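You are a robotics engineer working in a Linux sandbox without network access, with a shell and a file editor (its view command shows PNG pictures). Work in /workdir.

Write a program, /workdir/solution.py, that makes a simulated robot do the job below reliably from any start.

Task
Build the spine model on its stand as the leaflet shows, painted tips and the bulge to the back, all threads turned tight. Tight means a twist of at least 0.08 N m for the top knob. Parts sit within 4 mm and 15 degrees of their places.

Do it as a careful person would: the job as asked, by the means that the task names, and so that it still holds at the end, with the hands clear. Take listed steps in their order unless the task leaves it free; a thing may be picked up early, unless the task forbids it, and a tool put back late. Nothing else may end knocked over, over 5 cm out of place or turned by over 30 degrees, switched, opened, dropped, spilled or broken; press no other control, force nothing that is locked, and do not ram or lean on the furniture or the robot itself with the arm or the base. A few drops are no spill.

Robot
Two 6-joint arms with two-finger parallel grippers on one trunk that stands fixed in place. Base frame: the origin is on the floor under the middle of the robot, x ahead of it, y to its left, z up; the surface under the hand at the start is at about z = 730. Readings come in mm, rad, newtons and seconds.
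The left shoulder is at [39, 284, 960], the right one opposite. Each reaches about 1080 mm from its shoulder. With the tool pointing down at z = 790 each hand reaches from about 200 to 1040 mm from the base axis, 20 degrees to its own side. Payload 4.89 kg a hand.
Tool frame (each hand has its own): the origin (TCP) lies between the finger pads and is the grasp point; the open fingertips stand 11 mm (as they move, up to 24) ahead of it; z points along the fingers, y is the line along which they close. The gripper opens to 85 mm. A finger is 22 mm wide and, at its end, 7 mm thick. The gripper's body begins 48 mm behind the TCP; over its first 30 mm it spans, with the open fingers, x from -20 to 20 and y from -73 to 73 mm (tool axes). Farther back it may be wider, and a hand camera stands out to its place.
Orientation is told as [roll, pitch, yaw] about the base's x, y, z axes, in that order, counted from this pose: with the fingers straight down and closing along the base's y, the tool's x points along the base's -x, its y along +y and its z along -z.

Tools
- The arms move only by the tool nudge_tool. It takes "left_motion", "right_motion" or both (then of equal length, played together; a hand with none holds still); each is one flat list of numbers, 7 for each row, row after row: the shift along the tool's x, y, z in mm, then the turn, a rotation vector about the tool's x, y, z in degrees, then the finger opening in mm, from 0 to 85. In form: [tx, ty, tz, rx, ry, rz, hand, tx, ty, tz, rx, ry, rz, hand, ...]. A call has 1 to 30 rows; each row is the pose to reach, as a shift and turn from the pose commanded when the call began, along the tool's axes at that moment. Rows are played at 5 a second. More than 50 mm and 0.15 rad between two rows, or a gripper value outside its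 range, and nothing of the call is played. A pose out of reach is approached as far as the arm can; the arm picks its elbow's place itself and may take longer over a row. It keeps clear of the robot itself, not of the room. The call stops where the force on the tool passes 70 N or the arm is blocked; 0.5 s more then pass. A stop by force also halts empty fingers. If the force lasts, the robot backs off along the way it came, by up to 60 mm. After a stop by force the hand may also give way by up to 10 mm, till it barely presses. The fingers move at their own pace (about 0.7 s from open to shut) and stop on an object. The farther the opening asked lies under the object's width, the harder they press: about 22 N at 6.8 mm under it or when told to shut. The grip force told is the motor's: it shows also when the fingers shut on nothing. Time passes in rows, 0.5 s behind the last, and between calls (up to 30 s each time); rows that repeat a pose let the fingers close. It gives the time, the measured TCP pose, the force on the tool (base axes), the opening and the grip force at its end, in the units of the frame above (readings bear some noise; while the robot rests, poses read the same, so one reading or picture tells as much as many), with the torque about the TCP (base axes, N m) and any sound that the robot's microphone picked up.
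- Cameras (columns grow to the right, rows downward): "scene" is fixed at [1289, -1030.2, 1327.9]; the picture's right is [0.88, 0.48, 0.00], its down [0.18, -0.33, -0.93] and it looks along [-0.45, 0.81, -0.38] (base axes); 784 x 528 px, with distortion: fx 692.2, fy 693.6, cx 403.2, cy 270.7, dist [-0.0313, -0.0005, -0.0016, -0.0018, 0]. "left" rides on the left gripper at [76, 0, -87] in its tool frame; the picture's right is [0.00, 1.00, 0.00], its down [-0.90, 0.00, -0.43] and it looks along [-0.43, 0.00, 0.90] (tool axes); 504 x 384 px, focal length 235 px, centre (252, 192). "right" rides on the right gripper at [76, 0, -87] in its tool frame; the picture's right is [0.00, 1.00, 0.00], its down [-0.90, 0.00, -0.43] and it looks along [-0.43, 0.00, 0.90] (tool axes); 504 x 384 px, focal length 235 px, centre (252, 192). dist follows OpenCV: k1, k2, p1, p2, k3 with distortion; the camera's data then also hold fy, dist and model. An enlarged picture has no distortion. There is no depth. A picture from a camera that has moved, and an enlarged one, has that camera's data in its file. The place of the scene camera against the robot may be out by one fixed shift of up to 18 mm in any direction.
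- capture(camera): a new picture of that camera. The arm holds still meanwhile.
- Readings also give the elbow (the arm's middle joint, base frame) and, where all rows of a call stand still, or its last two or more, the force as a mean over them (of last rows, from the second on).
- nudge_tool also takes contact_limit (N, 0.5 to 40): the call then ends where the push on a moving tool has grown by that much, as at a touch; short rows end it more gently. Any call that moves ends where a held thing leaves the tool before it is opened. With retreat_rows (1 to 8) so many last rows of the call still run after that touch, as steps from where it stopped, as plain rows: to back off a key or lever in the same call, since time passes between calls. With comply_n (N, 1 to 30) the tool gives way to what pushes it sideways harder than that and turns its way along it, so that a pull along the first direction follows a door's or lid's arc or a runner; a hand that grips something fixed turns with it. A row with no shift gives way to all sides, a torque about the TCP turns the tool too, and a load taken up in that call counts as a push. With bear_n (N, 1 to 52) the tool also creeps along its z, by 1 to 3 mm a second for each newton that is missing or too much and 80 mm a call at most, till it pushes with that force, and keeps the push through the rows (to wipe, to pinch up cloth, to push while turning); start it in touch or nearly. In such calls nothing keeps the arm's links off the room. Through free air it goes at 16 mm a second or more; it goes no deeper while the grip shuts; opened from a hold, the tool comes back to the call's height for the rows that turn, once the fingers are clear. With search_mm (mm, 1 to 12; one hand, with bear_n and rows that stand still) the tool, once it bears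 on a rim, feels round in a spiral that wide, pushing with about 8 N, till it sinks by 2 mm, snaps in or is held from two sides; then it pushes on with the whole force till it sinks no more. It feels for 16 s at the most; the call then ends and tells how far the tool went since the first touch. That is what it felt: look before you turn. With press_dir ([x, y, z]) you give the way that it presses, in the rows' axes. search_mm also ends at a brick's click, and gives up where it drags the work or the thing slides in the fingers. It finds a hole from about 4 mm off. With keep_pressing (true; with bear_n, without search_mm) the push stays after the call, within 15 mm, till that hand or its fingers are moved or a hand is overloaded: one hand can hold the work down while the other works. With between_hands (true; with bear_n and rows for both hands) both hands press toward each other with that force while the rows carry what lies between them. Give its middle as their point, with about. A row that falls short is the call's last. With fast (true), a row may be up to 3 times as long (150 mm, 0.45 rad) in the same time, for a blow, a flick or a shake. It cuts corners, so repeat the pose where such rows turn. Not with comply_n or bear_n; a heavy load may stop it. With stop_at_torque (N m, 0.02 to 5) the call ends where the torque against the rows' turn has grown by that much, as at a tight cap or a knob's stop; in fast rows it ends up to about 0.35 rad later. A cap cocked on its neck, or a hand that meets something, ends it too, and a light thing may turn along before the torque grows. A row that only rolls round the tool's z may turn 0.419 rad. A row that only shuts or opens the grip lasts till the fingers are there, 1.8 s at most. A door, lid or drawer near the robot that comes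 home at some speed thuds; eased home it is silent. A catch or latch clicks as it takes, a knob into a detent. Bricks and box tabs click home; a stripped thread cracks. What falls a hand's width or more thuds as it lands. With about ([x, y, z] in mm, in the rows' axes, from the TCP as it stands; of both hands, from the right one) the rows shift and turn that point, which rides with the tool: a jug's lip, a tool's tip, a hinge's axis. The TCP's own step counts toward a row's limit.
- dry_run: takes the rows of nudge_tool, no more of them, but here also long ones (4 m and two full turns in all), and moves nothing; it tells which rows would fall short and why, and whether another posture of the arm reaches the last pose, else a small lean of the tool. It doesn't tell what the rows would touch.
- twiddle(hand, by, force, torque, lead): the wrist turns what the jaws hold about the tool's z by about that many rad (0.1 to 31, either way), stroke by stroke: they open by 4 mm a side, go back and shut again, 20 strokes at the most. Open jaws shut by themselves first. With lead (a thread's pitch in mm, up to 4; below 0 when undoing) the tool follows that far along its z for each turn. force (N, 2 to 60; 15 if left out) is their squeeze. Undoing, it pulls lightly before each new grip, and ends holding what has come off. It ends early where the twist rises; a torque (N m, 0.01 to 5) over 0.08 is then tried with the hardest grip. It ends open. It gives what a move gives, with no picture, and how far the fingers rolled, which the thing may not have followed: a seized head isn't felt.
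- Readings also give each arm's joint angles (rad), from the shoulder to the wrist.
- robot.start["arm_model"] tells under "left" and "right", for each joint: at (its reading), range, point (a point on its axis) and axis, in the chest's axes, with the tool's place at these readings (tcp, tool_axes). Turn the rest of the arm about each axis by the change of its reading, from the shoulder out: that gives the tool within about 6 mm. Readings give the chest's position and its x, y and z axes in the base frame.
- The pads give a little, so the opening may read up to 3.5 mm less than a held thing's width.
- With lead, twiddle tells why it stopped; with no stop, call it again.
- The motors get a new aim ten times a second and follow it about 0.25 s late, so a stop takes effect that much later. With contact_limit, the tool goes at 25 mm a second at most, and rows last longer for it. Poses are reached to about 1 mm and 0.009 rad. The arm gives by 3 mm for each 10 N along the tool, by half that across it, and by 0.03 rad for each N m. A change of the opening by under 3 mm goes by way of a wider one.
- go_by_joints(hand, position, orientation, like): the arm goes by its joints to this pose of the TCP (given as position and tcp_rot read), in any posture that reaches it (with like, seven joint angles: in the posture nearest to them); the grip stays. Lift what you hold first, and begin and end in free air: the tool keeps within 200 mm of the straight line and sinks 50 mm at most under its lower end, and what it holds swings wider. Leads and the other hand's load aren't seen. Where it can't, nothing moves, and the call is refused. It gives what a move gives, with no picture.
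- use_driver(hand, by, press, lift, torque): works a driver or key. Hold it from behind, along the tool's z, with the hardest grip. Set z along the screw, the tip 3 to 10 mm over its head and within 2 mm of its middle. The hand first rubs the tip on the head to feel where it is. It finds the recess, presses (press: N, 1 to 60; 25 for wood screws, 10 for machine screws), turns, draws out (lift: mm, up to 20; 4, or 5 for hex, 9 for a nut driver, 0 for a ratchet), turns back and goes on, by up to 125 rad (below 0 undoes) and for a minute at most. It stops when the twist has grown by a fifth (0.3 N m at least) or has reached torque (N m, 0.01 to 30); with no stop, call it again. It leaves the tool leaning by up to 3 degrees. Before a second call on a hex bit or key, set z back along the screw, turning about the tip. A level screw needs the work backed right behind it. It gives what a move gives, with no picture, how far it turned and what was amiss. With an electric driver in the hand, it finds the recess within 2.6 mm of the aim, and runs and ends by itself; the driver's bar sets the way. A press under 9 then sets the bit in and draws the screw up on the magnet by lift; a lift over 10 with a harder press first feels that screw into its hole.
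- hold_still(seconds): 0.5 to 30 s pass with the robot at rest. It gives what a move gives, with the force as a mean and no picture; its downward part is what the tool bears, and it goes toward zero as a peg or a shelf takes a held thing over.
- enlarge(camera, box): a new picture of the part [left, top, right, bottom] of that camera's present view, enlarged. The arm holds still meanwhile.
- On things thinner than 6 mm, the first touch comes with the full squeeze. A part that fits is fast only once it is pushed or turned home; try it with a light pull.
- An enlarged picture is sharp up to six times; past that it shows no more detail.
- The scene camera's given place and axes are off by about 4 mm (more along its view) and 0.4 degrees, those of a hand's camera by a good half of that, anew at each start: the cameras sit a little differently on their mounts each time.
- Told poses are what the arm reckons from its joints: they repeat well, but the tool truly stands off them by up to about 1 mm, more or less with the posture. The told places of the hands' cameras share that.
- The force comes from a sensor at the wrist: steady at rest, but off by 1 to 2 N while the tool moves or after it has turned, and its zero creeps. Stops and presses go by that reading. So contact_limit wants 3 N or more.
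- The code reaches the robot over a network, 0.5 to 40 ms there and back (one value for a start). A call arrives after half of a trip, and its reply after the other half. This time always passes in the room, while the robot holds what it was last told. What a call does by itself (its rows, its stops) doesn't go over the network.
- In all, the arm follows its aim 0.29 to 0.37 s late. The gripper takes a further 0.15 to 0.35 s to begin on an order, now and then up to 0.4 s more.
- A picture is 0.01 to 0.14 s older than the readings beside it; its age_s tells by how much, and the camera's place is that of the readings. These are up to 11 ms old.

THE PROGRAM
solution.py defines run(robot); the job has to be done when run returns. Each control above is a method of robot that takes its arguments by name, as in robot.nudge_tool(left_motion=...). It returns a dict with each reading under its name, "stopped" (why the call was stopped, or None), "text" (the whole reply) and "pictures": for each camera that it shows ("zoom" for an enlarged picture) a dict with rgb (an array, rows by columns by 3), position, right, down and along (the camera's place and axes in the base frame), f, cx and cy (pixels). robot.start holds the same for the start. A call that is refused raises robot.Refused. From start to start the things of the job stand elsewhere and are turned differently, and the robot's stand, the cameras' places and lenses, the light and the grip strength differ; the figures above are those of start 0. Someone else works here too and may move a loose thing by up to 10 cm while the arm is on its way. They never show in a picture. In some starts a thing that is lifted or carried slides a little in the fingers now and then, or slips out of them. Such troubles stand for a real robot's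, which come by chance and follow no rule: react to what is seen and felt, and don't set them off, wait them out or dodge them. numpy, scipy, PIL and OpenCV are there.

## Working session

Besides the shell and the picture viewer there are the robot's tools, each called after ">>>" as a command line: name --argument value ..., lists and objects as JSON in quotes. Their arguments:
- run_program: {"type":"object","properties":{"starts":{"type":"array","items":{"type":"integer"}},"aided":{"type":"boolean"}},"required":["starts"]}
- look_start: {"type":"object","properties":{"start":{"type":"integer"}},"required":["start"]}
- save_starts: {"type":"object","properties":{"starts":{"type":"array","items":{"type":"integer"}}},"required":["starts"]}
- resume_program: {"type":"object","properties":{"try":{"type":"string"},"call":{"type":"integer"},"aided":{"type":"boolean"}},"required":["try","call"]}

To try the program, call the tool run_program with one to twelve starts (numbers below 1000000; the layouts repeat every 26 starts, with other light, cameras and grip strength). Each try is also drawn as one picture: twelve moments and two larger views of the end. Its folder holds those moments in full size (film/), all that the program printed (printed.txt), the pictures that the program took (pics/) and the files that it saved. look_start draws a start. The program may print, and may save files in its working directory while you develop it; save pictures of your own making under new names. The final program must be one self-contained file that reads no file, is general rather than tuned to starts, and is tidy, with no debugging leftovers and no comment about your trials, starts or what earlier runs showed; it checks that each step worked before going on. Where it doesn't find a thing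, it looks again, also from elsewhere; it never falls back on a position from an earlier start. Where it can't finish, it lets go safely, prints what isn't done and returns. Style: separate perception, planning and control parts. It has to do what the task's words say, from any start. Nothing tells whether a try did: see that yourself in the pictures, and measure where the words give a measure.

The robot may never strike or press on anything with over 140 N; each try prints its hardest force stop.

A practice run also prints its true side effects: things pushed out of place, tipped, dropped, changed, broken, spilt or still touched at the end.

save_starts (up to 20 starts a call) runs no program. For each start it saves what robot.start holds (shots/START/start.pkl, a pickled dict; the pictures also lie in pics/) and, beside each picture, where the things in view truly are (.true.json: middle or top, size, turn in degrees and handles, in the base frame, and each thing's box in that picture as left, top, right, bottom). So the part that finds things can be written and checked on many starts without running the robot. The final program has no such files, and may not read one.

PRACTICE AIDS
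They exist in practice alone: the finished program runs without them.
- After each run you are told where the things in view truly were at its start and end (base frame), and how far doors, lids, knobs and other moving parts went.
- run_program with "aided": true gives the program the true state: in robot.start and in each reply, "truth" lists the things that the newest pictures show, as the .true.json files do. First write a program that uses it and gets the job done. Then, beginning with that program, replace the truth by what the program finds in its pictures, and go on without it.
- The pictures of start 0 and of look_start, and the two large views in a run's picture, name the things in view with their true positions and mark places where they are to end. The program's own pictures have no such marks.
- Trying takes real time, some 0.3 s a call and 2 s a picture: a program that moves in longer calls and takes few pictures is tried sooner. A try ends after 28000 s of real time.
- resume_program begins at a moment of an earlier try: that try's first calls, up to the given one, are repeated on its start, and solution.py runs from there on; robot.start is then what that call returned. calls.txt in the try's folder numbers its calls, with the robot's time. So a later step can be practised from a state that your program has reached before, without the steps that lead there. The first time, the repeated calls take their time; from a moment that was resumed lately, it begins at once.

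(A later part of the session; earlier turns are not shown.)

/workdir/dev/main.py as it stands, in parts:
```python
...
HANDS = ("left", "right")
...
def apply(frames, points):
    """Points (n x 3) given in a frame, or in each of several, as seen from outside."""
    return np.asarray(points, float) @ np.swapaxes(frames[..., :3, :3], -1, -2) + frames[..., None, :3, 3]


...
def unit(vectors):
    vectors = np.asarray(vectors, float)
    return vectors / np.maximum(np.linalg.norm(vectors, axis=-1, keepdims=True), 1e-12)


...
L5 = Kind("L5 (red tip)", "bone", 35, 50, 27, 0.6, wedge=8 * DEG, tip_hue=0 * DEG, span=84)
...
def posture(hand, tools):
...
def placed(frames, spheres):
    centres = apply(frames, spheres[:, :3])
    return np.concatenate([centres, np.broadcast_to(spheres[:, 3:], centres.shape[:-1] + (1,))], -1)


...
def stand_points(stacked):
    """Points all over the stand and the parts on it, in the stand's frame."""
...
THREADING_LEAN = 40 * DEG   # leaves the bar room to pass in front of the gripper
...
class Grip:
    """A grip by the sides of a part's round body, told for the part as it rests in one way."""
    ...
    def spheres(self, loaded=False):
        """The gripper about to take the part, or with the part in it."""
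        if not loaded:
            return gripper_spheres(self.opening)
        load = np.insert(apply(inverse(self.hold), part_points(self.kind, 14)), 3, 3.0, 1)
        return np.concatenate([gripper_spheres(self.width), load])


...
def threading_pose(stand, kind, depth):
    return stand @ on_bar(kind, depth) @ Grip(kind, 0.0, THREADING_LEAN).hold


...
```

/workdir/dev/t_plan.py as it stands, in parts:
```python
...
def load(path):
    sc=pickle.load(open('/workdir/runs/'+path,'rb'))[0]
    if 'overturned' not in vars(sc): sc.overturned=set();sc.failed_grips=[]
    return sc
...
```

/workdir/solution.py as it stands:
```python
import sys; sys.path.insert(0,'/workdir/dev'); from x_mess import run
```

View /workdir/runs/018_start2/film.png

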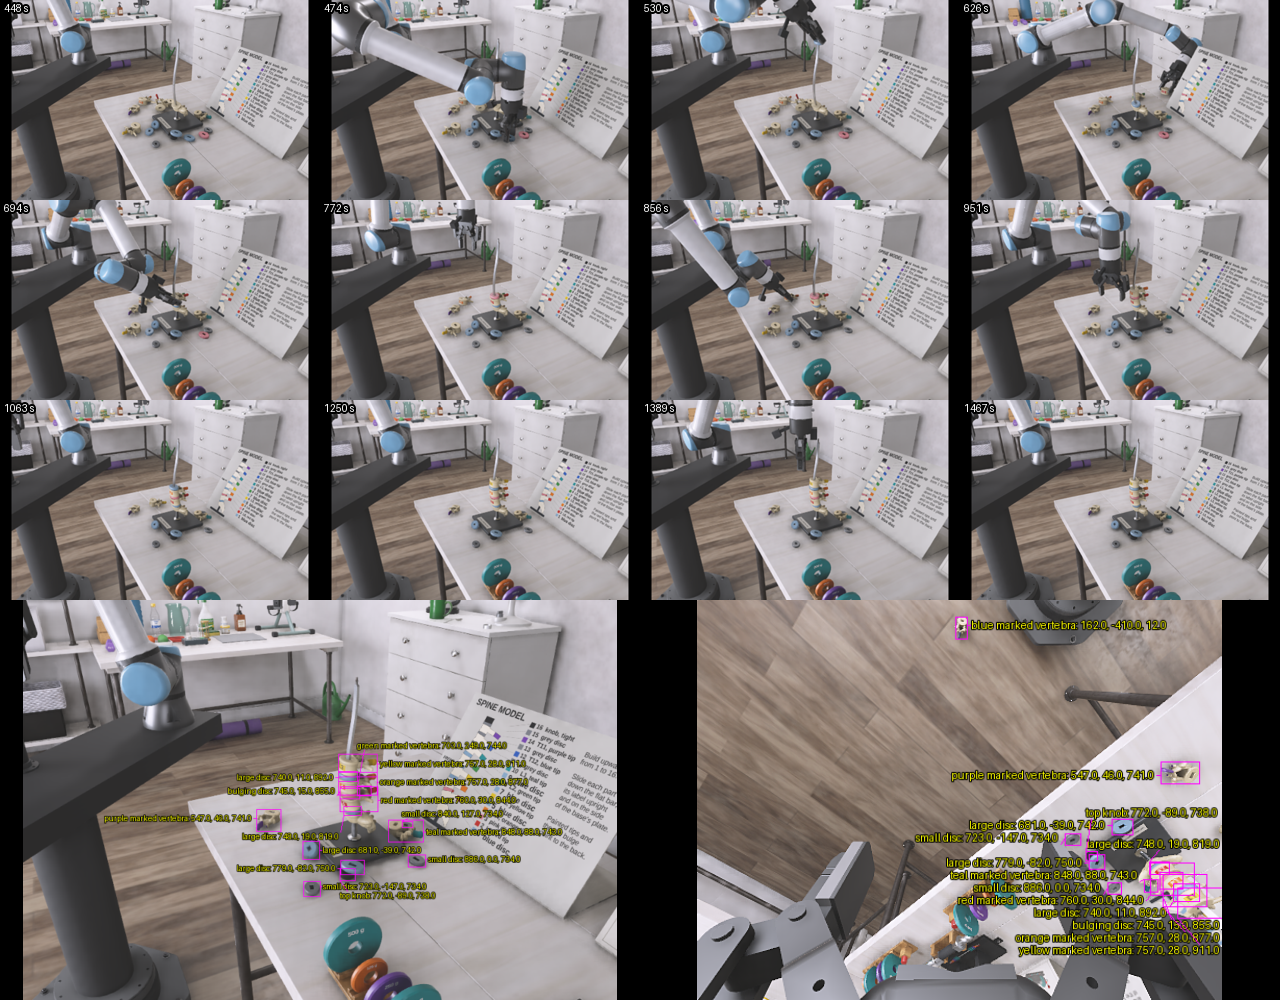

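```bash
cd /workdir && echo "import sys; sys.path.insert(0,'/workdir/dev'); from harness import run" > solution.py; nproc
```

```text
2
```

>>> run_program --starts '[0,1,3,13,14]'

```text
start 0: the program ran to its end; ended at 1323 s after 621 calls; force stops 0; side effects: none; picture: runs/019_start0/film.png
truly, at the start (base frame, mm): large disc middle [803.0, -162.0, 735.0], turned -154.0 degrees; red marked vertebra middle [613.0, 116.0, 745.0], turned -48.0 degrees; bulging disc middle [727.0, -293.0, 735.0], turned 169.0 degrees; orange marked vertebra middle [408.0, 126.0, 745.0], turned 94.0 degrees; large disc middle [714.0, -110.0, 735.0], turned 75.0 degrees; yellow marked vertebra middle [598.0, -90.0, 744.0], turned -56.0 degrees; large disc middle [699.0, -217.0, 735.0], turned -23.0 degrees; green marked vertebra middle [595.0, 265.0, 744.0], turned 172.0 degrees; large disc middle [1016.0, -64.0, 735.0], turned 154.0 degrees; teal marked vertebra middle [780.0, 244.0, 743.0], turned -94.0 degrees; small disc middle [936.0, -7.0, 734.0], turned -25.0 degrees; blue marked vertebra middle [543.0, 25.0, 742.0], turned 167.0 degrees; small disc middle [838.0, 149.0, 734.0], turned -114.0 degrees; purple marked vertebra middle [522.0, 178.0, 741.0], turned 70.0 degrees; small disc middle [909.0, -246.0, 734.0], turned 133.0 degrees; top knob middle [889.0, -149.0, 737.0], turned -53.0 degrees
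truly, at the end (base frame, mm): large disc middle [742.0, 12.0, 928.0], turned 129.0 degrees; red marked vertebra middle [759.0, 31.0, 844.0], turned -45.0 degrees; bulging disc middle [745.0, 16.0, 855.0], turned -46.0 degrees; orange marked vertebra middle [757.0, 27.0, 877.0], turned -48.0 degrees; large disc middle [741.0, 12.0, 892.0], turned -45.0 degrees; yellow marked vertebra middle [756.0, 28.0, 911.0], turned -44.0 degrees; large disc middle [748.0, 19.0, 819.0], turned -46.0 degrees; green marked vertebra middle [759.0, 30.0, 945.0], turned -44.0 degrees; large disc middle [744.0, 16.0, 964.0], turned 135.0 degrees; teal marked vertebra middle [763.0, 35.0, 977.0], turned -45.0 degrees; small disc middle [748.0, 20.0, 997.0], turned -45.0 degrees; blue marked vertebra middle [765.0, 38.0, 1010.0], turned -44.0 degrees; small disc middle [750.0, 22.0, 1028.0], turned 136.0 degrees; purple marked vertebra middle [768.0, 38.0, 1041.0], turned -45.0 degrees; small disc middle [752.0, 22.0, 1057.0], turned 135.0 degrees; top knob middle [751.0, 22.0, 1070.0], turned -1.0 degrees
108 Setback: the fingers did not close on the blue disc.
351 Setback: a part slipped out of the left hand.
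367 Setback: a part slipped out of the left hand.
620 The spine model is built and its knob is tight.

start 1: the program ran to its end; ended at 1335 s after 665 calls; force stops 0; side effects: none; picture: runs/019_start1/film.png
truly, at the start (base frame, mm): large disc middle [736.0, -260.0, 735.0], turned -67.0 degrees; red marked vertebra middle [616.0, 126.0, 745.0], turned -179.0 degrees; bulging disc middle [902.0, -91.0, 735.0], turned 60.0 degrees; orange marked vertebra middle [461.0, 112.0, 745.0], turned 45.0 degrees; large disc middle [964.0, -224.0, 735.0], turned 156.0 degrees; yellow marked vertebra middle [594.0, -56.0, 744.0], turned 86.0 degrees; large disc middle [851.0, -144.0, 735.0], turned 167.0 degrees; green marked vertebra middle [809.0, 365.0, 744.0], turned -74.0 degrees; large disc middle [729.0, -116.0, 735.0], turned 144.0 degrees; teal marked vertebra middle [730.0, 277.0, 743.0], turned 150.0 degrees; small disc middle [800.0, -191.0, 734.0], turned -35.0 degrees; blue marked vertebra middle [526.0, 39.0, 742.0], turned -49.0 degrees; small disc middle [633.0, -169.0, 734.0], turned -132.0 degrees; purple marked vertebra middle [564.0, 241.0, 741.0], turned 155.0 degrees; small disc middle [951.0, -37.0, 734.0], turned 21.0 degrees; top knob middle [838.0, -73.0, 737.0], turned 125.0 degrees
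truly, at the end (base frame, mm): large disc middle [740.0, 12.0, 892.0], turned -38.0 degrees; red marked vertebra middle [760.0, 31.0, 844.0], turned -45.0 degrees; bulging disc middle [744.0, 16.0, 855.0], turned -45.0 degrees; orange marked vertebra middle [757.0, 28.0, 877.0], turned -47.0 degrees; large disc middle [744.0, 16.0, 964.0], turned 134.0 degrees; yellow marked vertebra middle [757.0, 28.0, 911.0], turned -47.0 degrees; large disc middle [741.0, 14.0, 928.0], turned 134.0 degrees; green marked vertebra middle [760.0, 30.0, 945.0], turned -47.0 degrees; large disc middle [749.0, 19.0, 819.0], turned 135.0 degrees; teal marked vertebra middle [761.0, 35.0, 977.0], turned -40.0 degrees; small disc middle [749.0, 20.0, 997.0], turned -47.0 degrees; blue marked vertebra middle [766.0, 37.0, 1010.0], turned -45.0 degrees; small disc middle [751.0, 22.0, 1028.0], turned 133.0 degrees; purple marked vertebra middle [768.0, 39.0, 1041.0], turned -45.0 degrees; small disc middle [752.0, 23.0, 1057.0], turned -46.0 degrees; top knob middle [751.0, 23.0, 1070.0], turned -176.0 degrees
297 Setback: a part slipped out of the left hand.
422 Setback: a part slipped out of the left hand.
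664 The spine model is built and its knob is tight.

start 3: the program ran to its end; ended at 1319 s after 683 calls; force stops 0; side effects: none; picture: runs/019_start3/film.png
truly, at the start (base frame, mm): large disc middle [930.0, -132.0, 735.0], turned 27.0 degrees; red marked vertebra middle [642.0, 18.0, 745.0], turned -49.0 degrees; bulging disc middle [924.0, -272.0, 735.0], turned -137.0 degrees; orange marked vertebra middle [499.0, 24.0, 745.0], turned -139.0 degrees; large disc middle [868.0, -305.0, 735.0], turned -64.0 degrees; yellow marked vertebra middle [663.0, -122.0, 744.0], turned 120.0 degrees; large disc middle [867.0, -178.0, 735.0], turned -111.0 degrees; green marked vertebra middle [688.0, 187.0, 744.0], turned 116.0 degrees; large disc middle [979.0, -208.0, 735.0], turned 12.0 degrees; teal marked vertebra middle [847.0, 157.0, 743.0], turned 30.0 degrees; small disc middle [839.0, -236.0, 734.0], turned -49.0 degrees; blue marked vertebra middle [573.0, -56.0, 742.0], turned 58.0 degrees; small disc middle [701.0, -226.0, 734.0], turned 3.0 degrees; purple marked vertebra middle [585.0, 113.0, 741.0], turned 94.0 degrees; small disc middle [763.0, -174.0, 734.0], turned 162.0 degrees; top knob middle [1068.0, -162.0, 737.0], turned 71.0 degrees
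truly, at the end (base frame, mm): large disc middle [812.0, -58.0, 928.0], turned -44.0 degrees; red marked vertebra middle [831.0, -40.0, 844.0], turned -45.0 degrees; bulging disc middle [815.0, -56.0, 855.0], turned -45.0 degrees; orange marked vertebra middle [828.0, -43.0, 877.0], turned -45.0 degrees; large disc middle [819.0, -52.0, 819.0], turned -52.0 degrees; yellow marked vertebra middle [827.0, -43.0, 911.0], turned -44.0 degrees; large disc middle [811.0, -60.0, 891.0], turned -44.0 degrees; green marked vertebra middle [830.0, -40.0, 945.0], turned -44.0 degrees; large disc middle [815.0, -55.0, 964.0], turned -44.0 degrees; teal marked vertebra middle [833.0, -36.0, 977.0], turned -44.0 degrees; small disc middle [819.0, -51.0, 997.0], turned -45.0 degrees; blue marked vertebra middle [837.0, -34.0, 1010.0], turned -45.0 degrees; small disc middle [822.0, -48.0, 1057.0], turned -45.0 degrees; purple marked vertebra middle [838.0, -31.0, 1041.0], turned -43.0 degrees; small disc middle [821.0, -49.0, 1028.0], turned 127.0 degrees; top knob middle [822.0, -48.0, 1070.0], turned 115.0 degrees
146 Setback: a part slipped out of the right hand.
682 The spine model is built and its knob is tight.

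start 13: the program ran to its end; ended at 1212 s after 605 calls; force stops 0; side effects: none; picture: runs/019_start13/film.png
truly, at the start (base frame, mm): large disc middle [735.0, -197.0, 735.0], turned -51.0 degrees; red marked vertebra middle [720.0, 95.0, 745.0], turned 44.0 degrees; bulging disc middle [1039.0, -172.0, 735.0], turned -45.0 degrees; orange marked vertebra middle [524.0, 26.0, 745.0], turned 94.0 degrees; large disc middle [941.0, -281.0, 735.0], turned 80.0 degrees; yellow marked vertebra middle [664.0, -122.0, 744.0], turned 72.0 degrees; large disc middle [694.0, -274.0, 735.0], turned -85.0 degrees; green marked vertebra middle [810.0, 300.0, 744.0], turned -52.0 degrees; large disc middle [787.0, -320.0, 735.0], turned -41.0 degrees; teal marked vertebra middle [835.0, 168.0, 743.0], turned -114.0 degrees; small disc middle [851.0, -355.0, 734.0], turned 128.0 degrees; blue marked vertebra middle [611.0, -30.0, 742.0], turned -42.0 degrees; small disc middle [1037.0, -81.0, 734.0], turned 33.0 degrees; purple marked vertebra middle [619.0, 157.0, 741.0], turned -53.0 degrees; small disc middle [960.0, -132.0, 734.0], turned -106.0 degrees; top knob middle [831.0, -199.0, 737.0], turned 138.0 degrees
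truly, at the end (base frame, mm): large disc middle [811.0, -59.0, 891.0], turned -44.0 degrees; red marked vertebra middle [830.0, -40.0, 844.0], turned -45.0 degrees; bulging disc middle [815.0, -56.0, 855.0], turned -45.0 degrees; orange marked vertebra middle [827.0, -43.0, 877.0], turned -45.0 degrees; large disc middle [815.0, -55.0, 964.0], turned 136.0 degrees; yellow marked vertebra middle [827.0, -44.0, 911.0], turned -45.0 degrees; large disc middle [812.0, -58.0, 928.0], turned -44.0 degrees; green marked vertebra middle [829.0, -41.0, 945.0], turned -43.0 degrees; large disc middle [819.0, -52.0, 819.0], turned -45.0 degrees; teal marked vertebra middle [834.0, -37.0, 977.0], turned -47.0 degrees; small disc middle [818.0, -52.0, 997.0], turned 135.0 degrees; blue marked vertebra middle [836.0, -33.0, 1010.0], turned -44.0 degrees; small disc middle [822.0, -49.0, 1057.0], turned -45.0 degrees; purple marked vertebra middle [838.0, -32.0, 1041.0], turned -46.0 degrees; small disc middle [821.0, -48.0, 1028.0], turned -46.0 degrees; top knob middle [822.0, -48.0, 1070.0], turned 177.0 degrees
451 Setback: the fingers did not close on the knob.
604 The spine model is built and its knob is tight.

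start 14: the program ran to its end; ended at 297 s after 269 calls; force stops 0; side effects: none; picture: runs/019_start14/film.png
truly, at the start (base frame, mm): large disc middle [781.0, 21.0, 735.0], turned 175.0 degrees; red marked vertebra middle [406.0, -7.0, 745.0], turned 118.0 degrees; bulging disc middle [696.0, 59.0, 735.0], turned -5.0 degrees; orange marked vertebra middle [286.0, -153.0, 745.0], turned 12.0 degrees; large disc middle [895.0, -21.0, 735.0], turned -88.0 degrees; yellow marked vertebra middle [592.0, -164.0, 744.0], turned -102.0 degrees; large disc middle [707.0, 134.0, 735.0], turned -103.0 degrees; green marked vertebra middle [313.0, 173.0, 744.0], turned 157.0 degrees; large disc middle [512.0, 144.0, 735.0], turned -176.0 degrees; teal marked vertebra middle [429.0, 126.0, 743.0], turned 0.0 degrees; small disc middle [803.0, -218.0, 734.0], turned -143.0 degrees; blue marked vertebra middle [398.0, -193.0, 742.0], turned 113.0 degrees; small disc middle [708.0, -57.0, 734.0], turned -175.0 degrees; purple marked vertebra middle [274.0, -13.0, 741.0], turned -22.0 degrees; small disc middle [596.0, 138.0, 734.0], turned -147.0 degrees; top knob middle [810.0, 80.0, 737.0], turned -35.0 degrees
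truly, at the end (base frame, mm): large disc middle [566.0, -7.0, 819.0], turned -179.0 degrees; red marked vertebra middle [565.0, 9.0, 844.0], turned 3.0 degrees; bulging disc middle [696.0, 59.0, 735.0], turned -5.0 degrees; orange marked vertebra middle [286.0, -153.0, 745.0], turned 12.0 degrees; large disc middle [895.0, -21.0, 735.0], turned -88.0 degrees; yellow marked vertebra middle [592.0, -164.0, 744.0], turned -102.0 degrees; large disc middle [707.0, 134.0, 735.0], turned -103.0 degrees; green marked vertebra middle [313.0, 173.0, 744.0], turned 157.0 degrees; large disc middle [512.0, 144.0, 735.0], turned -176.0 degrees; teal marked vertebra middle [429.0, 126.0, 743.0], turned 0.0 degrees; small disc middle [803.0, -218.0, 734.0], turned -143.0 degrees; blue marked vertebra middle [398.0, -193.0, 742.0], turned 113.0 degrees; small disc middle [708.0, -57.0, 734.0], turned -175.0 degrees; purple marked vertebra middle [274.0, -13.0, 741.0], turned -22.0 degrees; small disc middle [596.0, 138.0, 734.0], turned -147.0 degrees; top knob middle [810.0, 80.0, 737.0], turned -35.0 degrees
166 Setback: the L5 (red tip) did not reach its seat.
269 Not finished: the L5 (red tip) is nowhere to be seen. Still to do: L5 (red tip), pink disc, L4 (orange tip), blue disc, L3 (yellow tip), blue disc, L2 (green tip), blue disc, L1 (teal tip), grey disc, T12 (blue tip), grey disc, T11 (purple tip), grey disc, knob.
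```

```bash
cd /workdir; W=200 dev/lg 019_start14 'did not reach' 32 2; grep -n -A1 -E "stand \[|'left':|'right':" runs/019_start14/log.txt | grep -v nudge| cut -c1-200 | head
```

```text
145 l 9 [375.9 -30.4 840.1] [12.5 0.2 -0.2] 85.1  
146 l 1 [375.9 -30.5 840.2] [12.0 -0.2 0.0] 85.1  
saw ['L5 (red tip) [393.  -98.8 730. ] 98 0.43']
=> inspect left L5 (red tip) [393.  -98.8 730. ] 98 0.43 turn 0 lean 40
[147 t=182] take left L5 (red tip) [393.  -98.8 730. ] 98 0.43 turn 0 lean 40
148 l 8 [394.2 -105.8 799.8] [9.9 1.0 1.7] 64.4  
149 l 2 [394.0 -106.0 788.9] [10.4 0.8 1.4] 64.4  
150 l 12 {cl: 5} [393.9 -106.2 753.8] [0.1 0.1 0.3] 64.4  
151 l 1 [393.9 -106.3 754.0] [0.0 0.0 1.1] 50.2  
153 l 5 [394.2 -106.3 804.1] [-0.1 -0.1 -1.0] 50.2  
[153 t=192] thread
154 l 13 [499.2 -34.2 1122.4] [0.1 -0.3 -1.5] 50.2  
155 l 4 [565.6 -13.2 1119.7] [-0.8 -0.5 -0.5] 50.2  
[155 t=197] enter
156 l 2 [566.0 -11.9 1105.7] [-0.5 0.4 -0.5] 50.2  
157 l 28 {cl: 4} [566.0 -12.9 1078.2] [-0.3 -0.4 0.5] 50.2  
=> enter True 19.2 [0. 0.]
[157 t=204] lower 252.0
158 l 16 {cl: 10} [565.6 -14.3 1019.0] [-0.1 0.5 -1.6] 50.2  
159 l 16 {cl: 10} [565.8 -23.0 960.0] [0.0 0.2 -0.7] 50.2  
160 l 16 {cl: 10} [565.9 -28.4 898.7] [-0.8 -0.1 -0.4] 50.2  
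161 l 12 {cl: 10} [566.1 -28.6 896.0] [-2.5 5.5 0.3] 50.2 STOP 6 the arm was blocked (forearm on something outside); the commanded pose is now the measured one 
162 l 11 {cl: 10} [567.1 -25.8 895.5] [-3.2 3.4 -1.4] 50.2 STOP 4 the arm was blocked (forearm on something outside); the commanded pose is now the measured one 
=> lower False 202.6 [1.48 0.67]
[162 t=220] feel_for 252.0
163 l 1 [567.2 -26.1 896.2] [0.1 -0.4 -0.3] 64.7  
164 l 13 {cl: 6} [566.7 -34.2 906.8] [-0.4 1.2 -0.3] 64.7 STOP 5 the arm was blocked (forearm on something outside); the commanded pose is now the measured one 
=> feel_for False 191.4 [1.48 0.67]
165 l 1 [566.8 -34.1 906.5] [0.0 1.0 -0.5] 64.7  
166 l 5 [566.0 -67.4 936.3] [-0.2 1.1 0.0] 64.7  
!! Setback: the L5 (red tip) did not reach its seat.
[166 t=227] note_loss
[166 t=227] look_around [566.  -67.4 936.3]
92:    stand [ 563.7   -3.8 1074. ] 90 16 [array([ 0.25,  1.25, -0.94]), array([ 0.09,  2.2 , -0.78])]
93-[90 t=49] measure_stand right
--
103:     {'right': '[ 565.    -3.6 1074. ] 90'}
104-[99 t=84] inspect right blue disc [783.2  21.4 730. ] 83 0.56 turn 0 lean 40
--
163:     {'right': '[ 565.    -3.6 1074. ] 90', 'left': '[ 565.6   -3.4 1074. ] 90'}
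164-[143 t=176] inspect left L5 (red tip) [392.2 -98.5 730. ] 100 0.00 turn 0 lean 40
--
312:    stand [ 565.1   -3.6 1074. ] 91 14 [array([-0.07,  1.1 , -0.32]), array([-0.23,  2.2 , -0.75])]
```

```bash
cd /workdir && for r in 019_start0 019_start1 019_start3; do echo == $r; W=170 dev/lg $r 'Setback: a part slipped' 7 6; done
```

```text
== 019_start0
[345 t=669] take left L1 (teal tip) [757.6 244.9 730. ] -3 0.46 turn 0 lean 40
346 l 8 [749.5 245.5 801.1] [1.0 -0.3 0.2] 56.2  
347 l 2 [749.3 245.7 789.8] [0.4 -0.1 0.0] 56.2  
348 l 12 {cl: 5} [749.2 245.7 755.2] [0.4 0.1 -0.1] 56.2  
349 l 1 [749.1 245.8 755.2] [0.5 0.1 -0.2] 42.2  
351 l 5 [749.5 245.6 804.8] [0.4 -0.3 -0.8] 32.6  
!! Setback: a part slipped out of the left hand.
[351 t=679] note_loss
[351 t=679] look_around [749.5 245.6 804.8]
352 l 8 [750.3 246.2 805.3] [1.0 0.3 0.1] 32.6 STOP 2 the held thing left the tool; the commanded pose is now the measured one 
353 l 14 [446.0 430.0 1146.8] [0.5 -0.1 -1.1] 32.6  
354 r 20 [683.2 245.0 991.8] [0.8 0.9 -0.5] 58.8  
355 r 1 [683.2 245.0 991.8] [1.5 0.6 -0.2] 84.7  
--
362 l 1 [716.0 286.1 790.3] [1.5 0.1 0.2] 56.2  
363 l 12 {cl: 5} [716.0 286.4 755.5] [0.2 0.5 0.0] 56.2  
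364 l 1 [716.0 286.4 755.6] [0.2 0.5 0.1] 42.2  
366 l 5 [715.9 286.4 805.5] [-0.1 0.2 -1.3] 42.2  
[366 t=711] thread
367 l 14 [737.5 190.9 948.5] [0.2 1.0 -2.2] 32.6 STOP 9 the held thing left the tool; the commanded pose is now the measured one 
!! Setback: a part slipped out of the left hand.
[367 t=713] note_loss
[367 t=713] look_around [737.5 190.9 948.5]
368 l 8 [760.9 183.4 999.1] [-0.4 0.0 -1.2] 32.6  
369 l 1 [760.9 183.4 999.0] [-0.3 0.0 -1.3] 85.1  
saw ['grey disc [838.8 147.9 730. ] 156 0.45' 'L1 (teal tip) [718.2 224.  730. ] -50 0.54']
== 019_start1
[291 t=534] take left L2 (green tip) [786.3 359.4 730. ] 15 0.49 turn 0 lean 40
292 l 9 [779.0 357.3 800.8] [1.4 1.4 -0.6] 58.0  
293 l 2 [778.1 357.4 789.8] [1.3 1.4 -0.4] 58.0  
294 l 12 {cl: 5} [778.4 357.4 754.6] [-0.1 -0.1 0.3] 58.0  
295 l 1 [778.4 357.3 754.7] [-0.5 -0.1 0.3] 43.9  
297 l 5 [778.5 357.5 804.1] [0.1 -0.5 -0.2] 34.1  
!! Setback: a part slipped out of the left hand.
[297 t=544] note_loss
[297 t=544] look_around [778.5 357.5 804.1]
298 l 8 [778.7 357.8 803.8] [0.1 0.0 -0.2] 33.5 STOP 1 the held thing left the tool; the commanded pose is now the measured one 
299 l 14 [448.3 429.1 1149.3] [0.3 -0.3 0.6] 34.1  
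300 r 21 [681.5 302.1 975.7] [-0.3 -1.2 -0.6] 58.8  
301 r 1 [681.4 301.9 976.9] [-0.5 -1.1 -0.9] 85.3  
--
417 l 8 [628.2 -164.2 801.1] [1.3 1.9 -0.8] 51.2  
418 l 2 [628.4 -165.2 791.3] [1.2 2.1 -0.5] 51.2  
419 l 12 {cl: 5} [628.6 -165.1 755.9] [-0.2 0.0 0.0] 51.2  
420 l 1 [628.5 -165.1 755.8] [-0.4 -0.2 -0.1] 37.2  
421 l 5 [628.2 -164.7 805.6] [0.2 -0.4 -0.9] 37.2  
[421 t=831] thread
422 l 14 [670.7 -94.0 944.3] [-0.8 -0.7 0.4] 27.3 STOP 8 the held thing left the tool; the commanded pose is now the measured one 
!! Setback: a part slipped out of the left hand.
[422 t=833] note_loss
[422 t=833] look_around [670.7 -94.  944.3]
423 l 8 [695.9 -101.0 997.8] [-0.8 -0.8 0.8] 27.3  
424 l 1 [695.9 -101.0 998.0] [-0.8 -1.0 0.8] 85.3  
saw ['grey disc [ 639.9 -149.   730. ] 93 0.52']
== 019_start3
=> inspect right pink disc [ 923.1 -269.8  730. ] -47 0.47 turn 0 lean 40
[141 t=190] take right pink disc [ 923.1 -269.8  730. ] -47 0.47 turn 0 lean 40
142 r 8 [918.9 -265.3 799.2] [-4.2 2.5 -0.9] 59.2  
143 r 1 [919.0 -264.9 790.8] [-4.7 1.8 -1.0] 59.2  
144 r 12 {cl: 5} [918.9 -265.0 754.4] [0.5 0.4 -0.2] 59.2  
145 r 1 [918.9 -265.1 754.5] [0.3 0.3 -0.1] 45.1  
146 r 5 [918.9 -264.4 804.0] [0.0 0.1 -0.4] 35.3  
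!! Setback: a part slipped out of the right hand.
[146 t=199] note_loss
[146 t=199] look_around [ 918.9 -264.4  804. ]
147 r 6 [919.0 -264.7 803.9] [-0.4 0.5 -0.5] 35.3 STOP 1 the held thing left the tool; the commanded pose is now the measured one 
148 r 17 [449.7 -430.5 1150.0] [1.2 1.0 0.1] 35.3  
149 l 21 [822.4 -209.6 975.3] [-2.2 0.9 0.4] 85.3  
150 l 1 [822.4 -210.1 975.3] [-1.4 1.1 0.8] 85.3  
```

```bash
cd /workdir && W=200 dev/lg 019_start14 '^ *145 nudge' 42 0; ls runs/019_start14 runs/019_start14/film; grep -E "^ *(15[0-9]|16[0-6])" runs/019_start14/calls.txt | cut -c1-200
```

```text
[112 t=112] lower 262.0
113 r 16 {cl: 10} [564.7 -11.4 1020.3] [0.0 -0.7 0.0] 45.2  
114 r 15 {cl: 10} [564.8 -20.8 960.2] [-0.7 0.1 0.2] 45.2  
115 r 16 {cl: 10} [564.7 -25.7 899.3] [0.2 -0.5 -0.9] 45.2  
116 r 14 {cl: 10} [564.7 -21.6 841.3] [0.2 0.1 -0.3] 45.2  
117 r 17 {cl: 4} [564.7 -20.0 836.1] [0.3 0.0 0.4] 45.2 STOP 12 
=> lower True 262.0 [0. 0.]
118 r 1 [564.7 -20.0 836.1] [0.0 -0.1 -0.3] 58.7  
119 r 5 [564.9 -57.3 860.7] [-0.5 0.5 -0.6] 58.7  
[119 t=133] inspect left L5 (red tip) [425.2   2.6 730. ] -151 0.56 turn 180 lean 0 -> [392.2 -98.5 730. ] 100
120 r 18 [449.5 -429.9 1150.5] [2.3 0.3 -0.9] 58.7  
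121 l 14 [449.8 18.2 839.2] [2.8 1.2 -0.3] 85.1  
122 l 1 [450.3 18.4 839.4] [2.1 1.8 -0.7] 85.1  
saw ['L5 (red tip) [427.8   3.6 730. ] -152 0.46']
=> inspect left L5 (red tip) [427.8   3.6 730. ] -152 0.46 turn 180 lean 0 -> [392.2 -98.5 730. ] 100
[123 t=143] take left L5 (red tip) [427.8   3.6 730. ] -152 0.46 turn 180 lean 0 -> [392.2 -98.5 730. ] 100
124 l 3 [428.4 3.9 797.0] [3.2 0.5 0.5] 64.4  
125 l 1 [427.6 4.0 787.5] [3.4 1.0 -0.2] 64.4  
126 l 12 {cl: 5} [427.7 3.7 752.5] [-0.4 0.0 0.5] 64.4  
127 l 1 [427.7 3.7 752.5] [-0.7 -0.2 -0.1] 50.2  
128 l 5 [427.9 3.7 802.1] [-0.6 -0.1 -1.0] 50.2  
[128 t=151] set_down [392.2 -98.5 730. ] 100
129 l 18 [391.8 -98.8 797.2] [-7.7 -0.3 -1.0] 50.2  
130 l 2 [392.2 -97.8 786.9] [-8.3 -0.4 -0.3] 50.2  
131 l 11 {cl: 4} [392.4 -98.6 756.2] [0.7 0.4 -0.9] 50.2  
132 l 8 {cl: 3} [392.5 -98.6 752.6] [0.1 -0.8 0.6] 50.2 STOP 7 
133 l 1 [392.5 -98.5 752.7] [-0.5 -0.4 0.9] 64.7  
134 l 5 [392.6 -98.6 797.4] [0.0 -0.1 -0.7] 64.7  
[134 t=164] measure_stand left
135 l 19 [564.1 -4.6 1121.4] [6.4 -0.6 1.9] 64.7  
136 l 1 [564.2 -4.4 1121.6] [6.9 -0.6 1.4] 85.1  
138 l 8 [564.0 -3.6 1122.7] [8.9 0.5 1.8] 85.1  
139 l 1 [564.1 -3.8 1122.6] [8.6 0.6 1.4] 85.1  
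141 l 6 [563.7 -4.0 1121.3] [10.7 0.2 2.0] 85.1  
142 l 1 [563.7 -4.0 1121.5] [10.1 0.8 1.7] 85.1  
{'right': '[ 565.    -3.6 1074. ] 90' 'left': '[ 565.6   -3.4 1074. ] 90'}
[143 t=176] inspect left L5 (red tip) [392.2 -98.5 730. ] 100 0.00 turn 0 lean 40
144 l 4 [524.4 -63.9 1084.9] [11.4 0.7 1.0] 85.1  
145 l 9 [375.9 -30.4 840.1] [12.5 0.2 -0.2] 85.1  
runs/019_start14:
calls.txt
film
film.png
log.txt
pics
printed.txt
solution.py
state119.pkl
state134.pkl
state166.pkl
state2.pkl

runs/019_start14/film:
00_0s.png
01_16s.png
02_28s.png
03_45s.png
04_89s.png
05_112s.png
06_127s.png
07_156s.png
08_189s.png
09_229s.png
10_254s.png
11_297s.png
150 188.9 s nudge_tool
151 190.3 s nudge_tool
152 190.3 s enlarge
153 192.1 s nudge_tool
154 195.5 s nudge_tool
155 196.9 s nudge_tool
156 197.9 s nudge_tool
157 204.3 s nudge_tool
158 208.4 s nudge_tool
159 212.4 s nudge_tool
160 216.4 s nudge_tool
161 218.2 s nudge_tool
162 219.7 s nudge_tool
163 221.7 s nudge_tool
164 224.1 s nudge_tool
165 225.1 s nudge_tool
166 226.7 s nudge_tool
```

View /workdir/runs/019_start14/film.png

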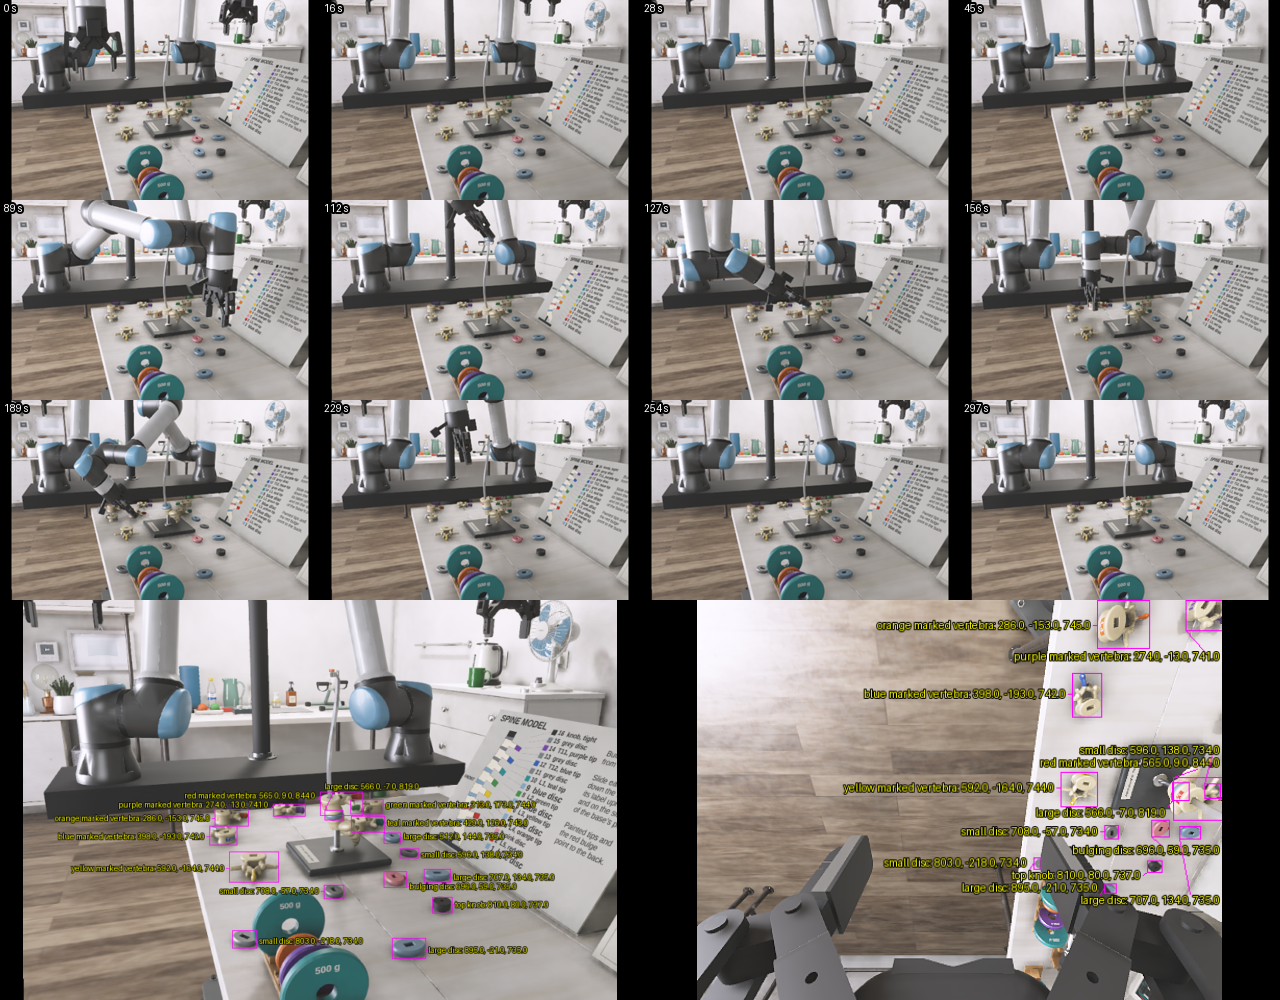

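```bash
cd /workdir/dev && cat t_plan.py; cat > t_x.py <<'E'
from harness import *
import pickle
sc,sf,*_=pickle.load(open('/workdir/runs/019_start14/state134.pkl','rb'))
for hand in HANDS:
  for d in (0,100,150,180,202,252):
    t=threading_pose(sc.stand,L5,d)[None]
    S=posture(hand,t).spheres[0]
    dist,i=cKDTree(apply(sc.stand,stand_points(1))).query(S[:,:3])
    g=dist-S[:,3]
    G=placed(t,Grip(L5,0,THREADING_LEAN).spheres())[0]
    g2=cKDTree(apply(sc.stand,stand_points(1))).query(G[:,:3])[0]-G[:,3]
    print(hand,d,g.argmin(),g.min().round(1),g2[:8].round(0))
E
python3 t_x.py
```

```text
import sys; sys.path.insert(0,'/workdir/dev')
from harness import *
def dry(sc,n=16):
    cur={h:parked(h) for h in HANDS};log=[]
    def go(h,t,sph,car=False):
        for o in HANDS:
            if o!=h and distance(cur[o],parked(o))>1: go(o,parked(o),gripper_spheres(60))
        t0=time.time();r=Space(h,sc.obstacles(),sph).route(cur[h],t,lambda p:sc.inside_table(p)>(50 if car else -150));cur[h]=t
        log.append('NOROUTE' if r is None else f'{len(r)-2}'+(f'({time.time()-t0:.0f}s)' if time.time()-t0>1.5 else ''))
    tries=0
    while sc.stacked<n:
        k=sc.wanted;t0=time.time();parts=sc.candidates();pk=plan_pick(sc);tp=time.time()-t0;log.clear();tries+=1
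        if pk is None or tries>8:
            print('NO PICK',k.name,[p.pose[:2,3] for p in parts],f'{tp:.1f}s');parts and sc.forget(parts[0]);sc.stack_one();tries=0;continue
        v=plan_look(pk.hand,sc,pk.part.centre,pk.tool)
        go(pk.hand,v,gripper_spheres(85));go(pk.hand,pk.grip.backed_off(pk.tool),pk.grip.spheres());sc.forget(pk.part);cur[pk.hand]=raised(pk.tool,50)
        if pk.spot is not None:
            go(pk.hand,raised(pk.spot@pk.grip.hold,45),pk.grip.spheres(True),True);p=Part(pk.part.kind,pk.spot)
            if p.quarters!=2: sc.overturned.discard(p.kind)
            sc.note(p);cur[pk.hand]=pk.grip.backed_off(pk.spot@pk.grip.hold)
        elif k is KNOB: sc.stack_one()
        else: go(pk.hand,threading_pose(sc.stand,k,-22),pk.grip.spheres(True),True);cur[pk.hand]=withdrawn(threading_pose(sc.stand,k,seat_depth(sc.stacked)));sc.stack_one();tries=0
        print(pk.part.kind.name[:4],pk.hand[0],round(pk.grip.turn/DEG),round(pk.grip.lean/DEG),*(['LEEWAY'] if pk.leeway else []),*([] if pk.spot is None else [f'SHIFT q{pk.part.quarters}>{p.quarters} {distance(pk.spot,pk.part.pose):.0f}']),f'{tp:.1f}s',*log,end=' | ')
    print()
def why(sc,p,grips=None,n=6):
    ob=sc.obstacles(without=(p,));rows=[];print(brief(p))
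    for h in HANDS:
        for g in grips or shifting_grips(p):
            t=raised(p.pose@g.hold,np.linspace(0,45,4));sp=Space(h,ob,g.spheres());G=sp.gaps(t);i=np.unravel_index(G.argmin(),G.shape)
            S=np.concatenate([posture(h,t).spheres,placed(t,sp.tool_spheres)],1)[i]
            rows.append((G.min(),h,round(g.turn/DEG),round(g.lean/DEG),'slack',posture(h,t).slack.min().round(),'sph',int(i[1]),S.round(),ob.data[ob.query(S[:3])[1]].round()))
    for r in sorted(rows,key=lambda r:-r[0])[:n]: print('  ',round(r[0],1),*r[1:])
def load(path):
    sc=pickle.load(open('/workdir/runs/'+path,'rb'))[0]
    if 'overturned' not in vars(sc): sc.overturned=set();sc.failed_grips=[]
    return sc
if __name__=='__main__':
    if sys.argv[1]=='mess':
        sc=load('015_start2/state88.pkl');sc.loose=[];sc.overturned={L4,L3,L1}
        out,pics,truth=pickle.load(open('/workdir/runs/016_start2/drops.pkl','rb'))
        for p in best_sightings([Picture(*x) for x in pics],sc.stand): sc.note(p)
        sc.note(Part(L5,frame(658,103,730,-90*DEG)@L5.resting(1)));print([brief(p) for p in sc.loose])
        dry(sc)
    else:
        for s in sys.argv[1:]: print('==',s);dry(load(s))
left 0 9 188.3 [111. 140. 170. 200. 230. 111. 117. 121.]
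left 100 10 109.1 [ 49.  76. 103. 132. 161.  25. 110.  99.]
left 150 10 57.5 [ 55.  74.  95. 119. 145.  23. 112. 105.]
left 180 10 27.6 [ 63.  85. 106. 127. 149.  32. 112. 106.]
left 202 9 10.6 [ 64.  88. 112. 134. 156.  35. 111. 105.]
left 252 9 -18.9 [ 68.  94. 120. 147. 174.  41.  92. 107.]
right 0 15 212.0 [111. 140. 170. 200. 230. 111. 117. 121.]
right 100 15 141.6 [ 49.  76. 103. 132. 161.  25. 110.  99.]
right 150 15 126.5 [ 55.  74.  95. 119. 145.  23. 112. 105.]
right 180 15 131.6 [ 63.  85. 106. 127. 149.  32. 112. 106.]
right 202 15 138.5 [ 64.  88. 112. 134. 156.  35. 111. 105.]
right 252 15 155.2 [ 68.  94. 120. 147. 174.  41.  92. 107.]
```

```bash
cd /workdir/dev && cat > t_x.py <<'E'
from harness import *
import pickle
sc,sf,*_=pickle.load(open('/workdir/runs/019_start14/state166.pkl','rb'))
st=sf['left']
t=threading_pose(st,L5,202)
for pos in ([566.1,-28.6,896.0],[567.1,-25.8,895.5],[566.7,-34.2,906.8],[565.9,-28.4,898.7]):
    t[:3,3]=pos
    S=posture('left',t[None]).spheres[0]
    end=S[10,:3];ax=unit(S[10,:3]-S[9,:3]);ac=unit(S[12,:3]-S[11,:3]);n=np.cross(ax,ac)
    p=st[:3,3]-end
    print(p@ax,p@ac,p@n, end, S[2])
E
python3 t_x.py; grep -E "^ *(161|162|164) " ../runs/019_start14/log.txt
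```

```text
-31.615844290753685 -13.71056470411735 58.82135744649872 [ 591.66  -44.32 1121.92] [ 216.91   99.74 1229.23   65.  ]
-29.8561367278164 -11.395239078568078 57.883990354177946 [ 592.04  -41.37 1121.27] [ 217.21  101.01 1230.55   65.  ]
-35.79723608234338 -16.886385499681317 69.60568547136408 [ 593.11  -50.14 1132.93] [ 216.49   98.   1227.38   65.  ]
-30.88558449260435 -13.69462002562754 61.19622376800229 [ 591.46  -44.12 1124.62] [ 216.33  100.26 1230.18   65.  ]
       161 nudge l 12 {'contact_limit': 10} [566.1, -28.6, 896.0] [-2.5, 5.5, 0.3] [-0.06, 0.07, -0.03] 50.2 stopped in row 6 (left hand): the arm was blocked (forearm on something outside); the commanded pose is now the measured one 
       162 nudge l 11 {'contact_limit': 10} [567.1, -25.8, 895.5] [-3.2, 3.4, -1.4] [0.0, 0.06, -0.01] 50.2 stopped in row 4 (left hand): the arm was blocked (forearm on something outside); the commanded pose is now the measured one 
       164 nudge l 13 {'contact_limit': 6} [566.7, -34.2, 906.8] [-0.4, 1.2, -0.3] [-0.09, -0.05, -0.06] 64.7 stopped in row 5 (left hand): the arm was blocked (forearm on something outside); the commanded pose is now the measured one 
```

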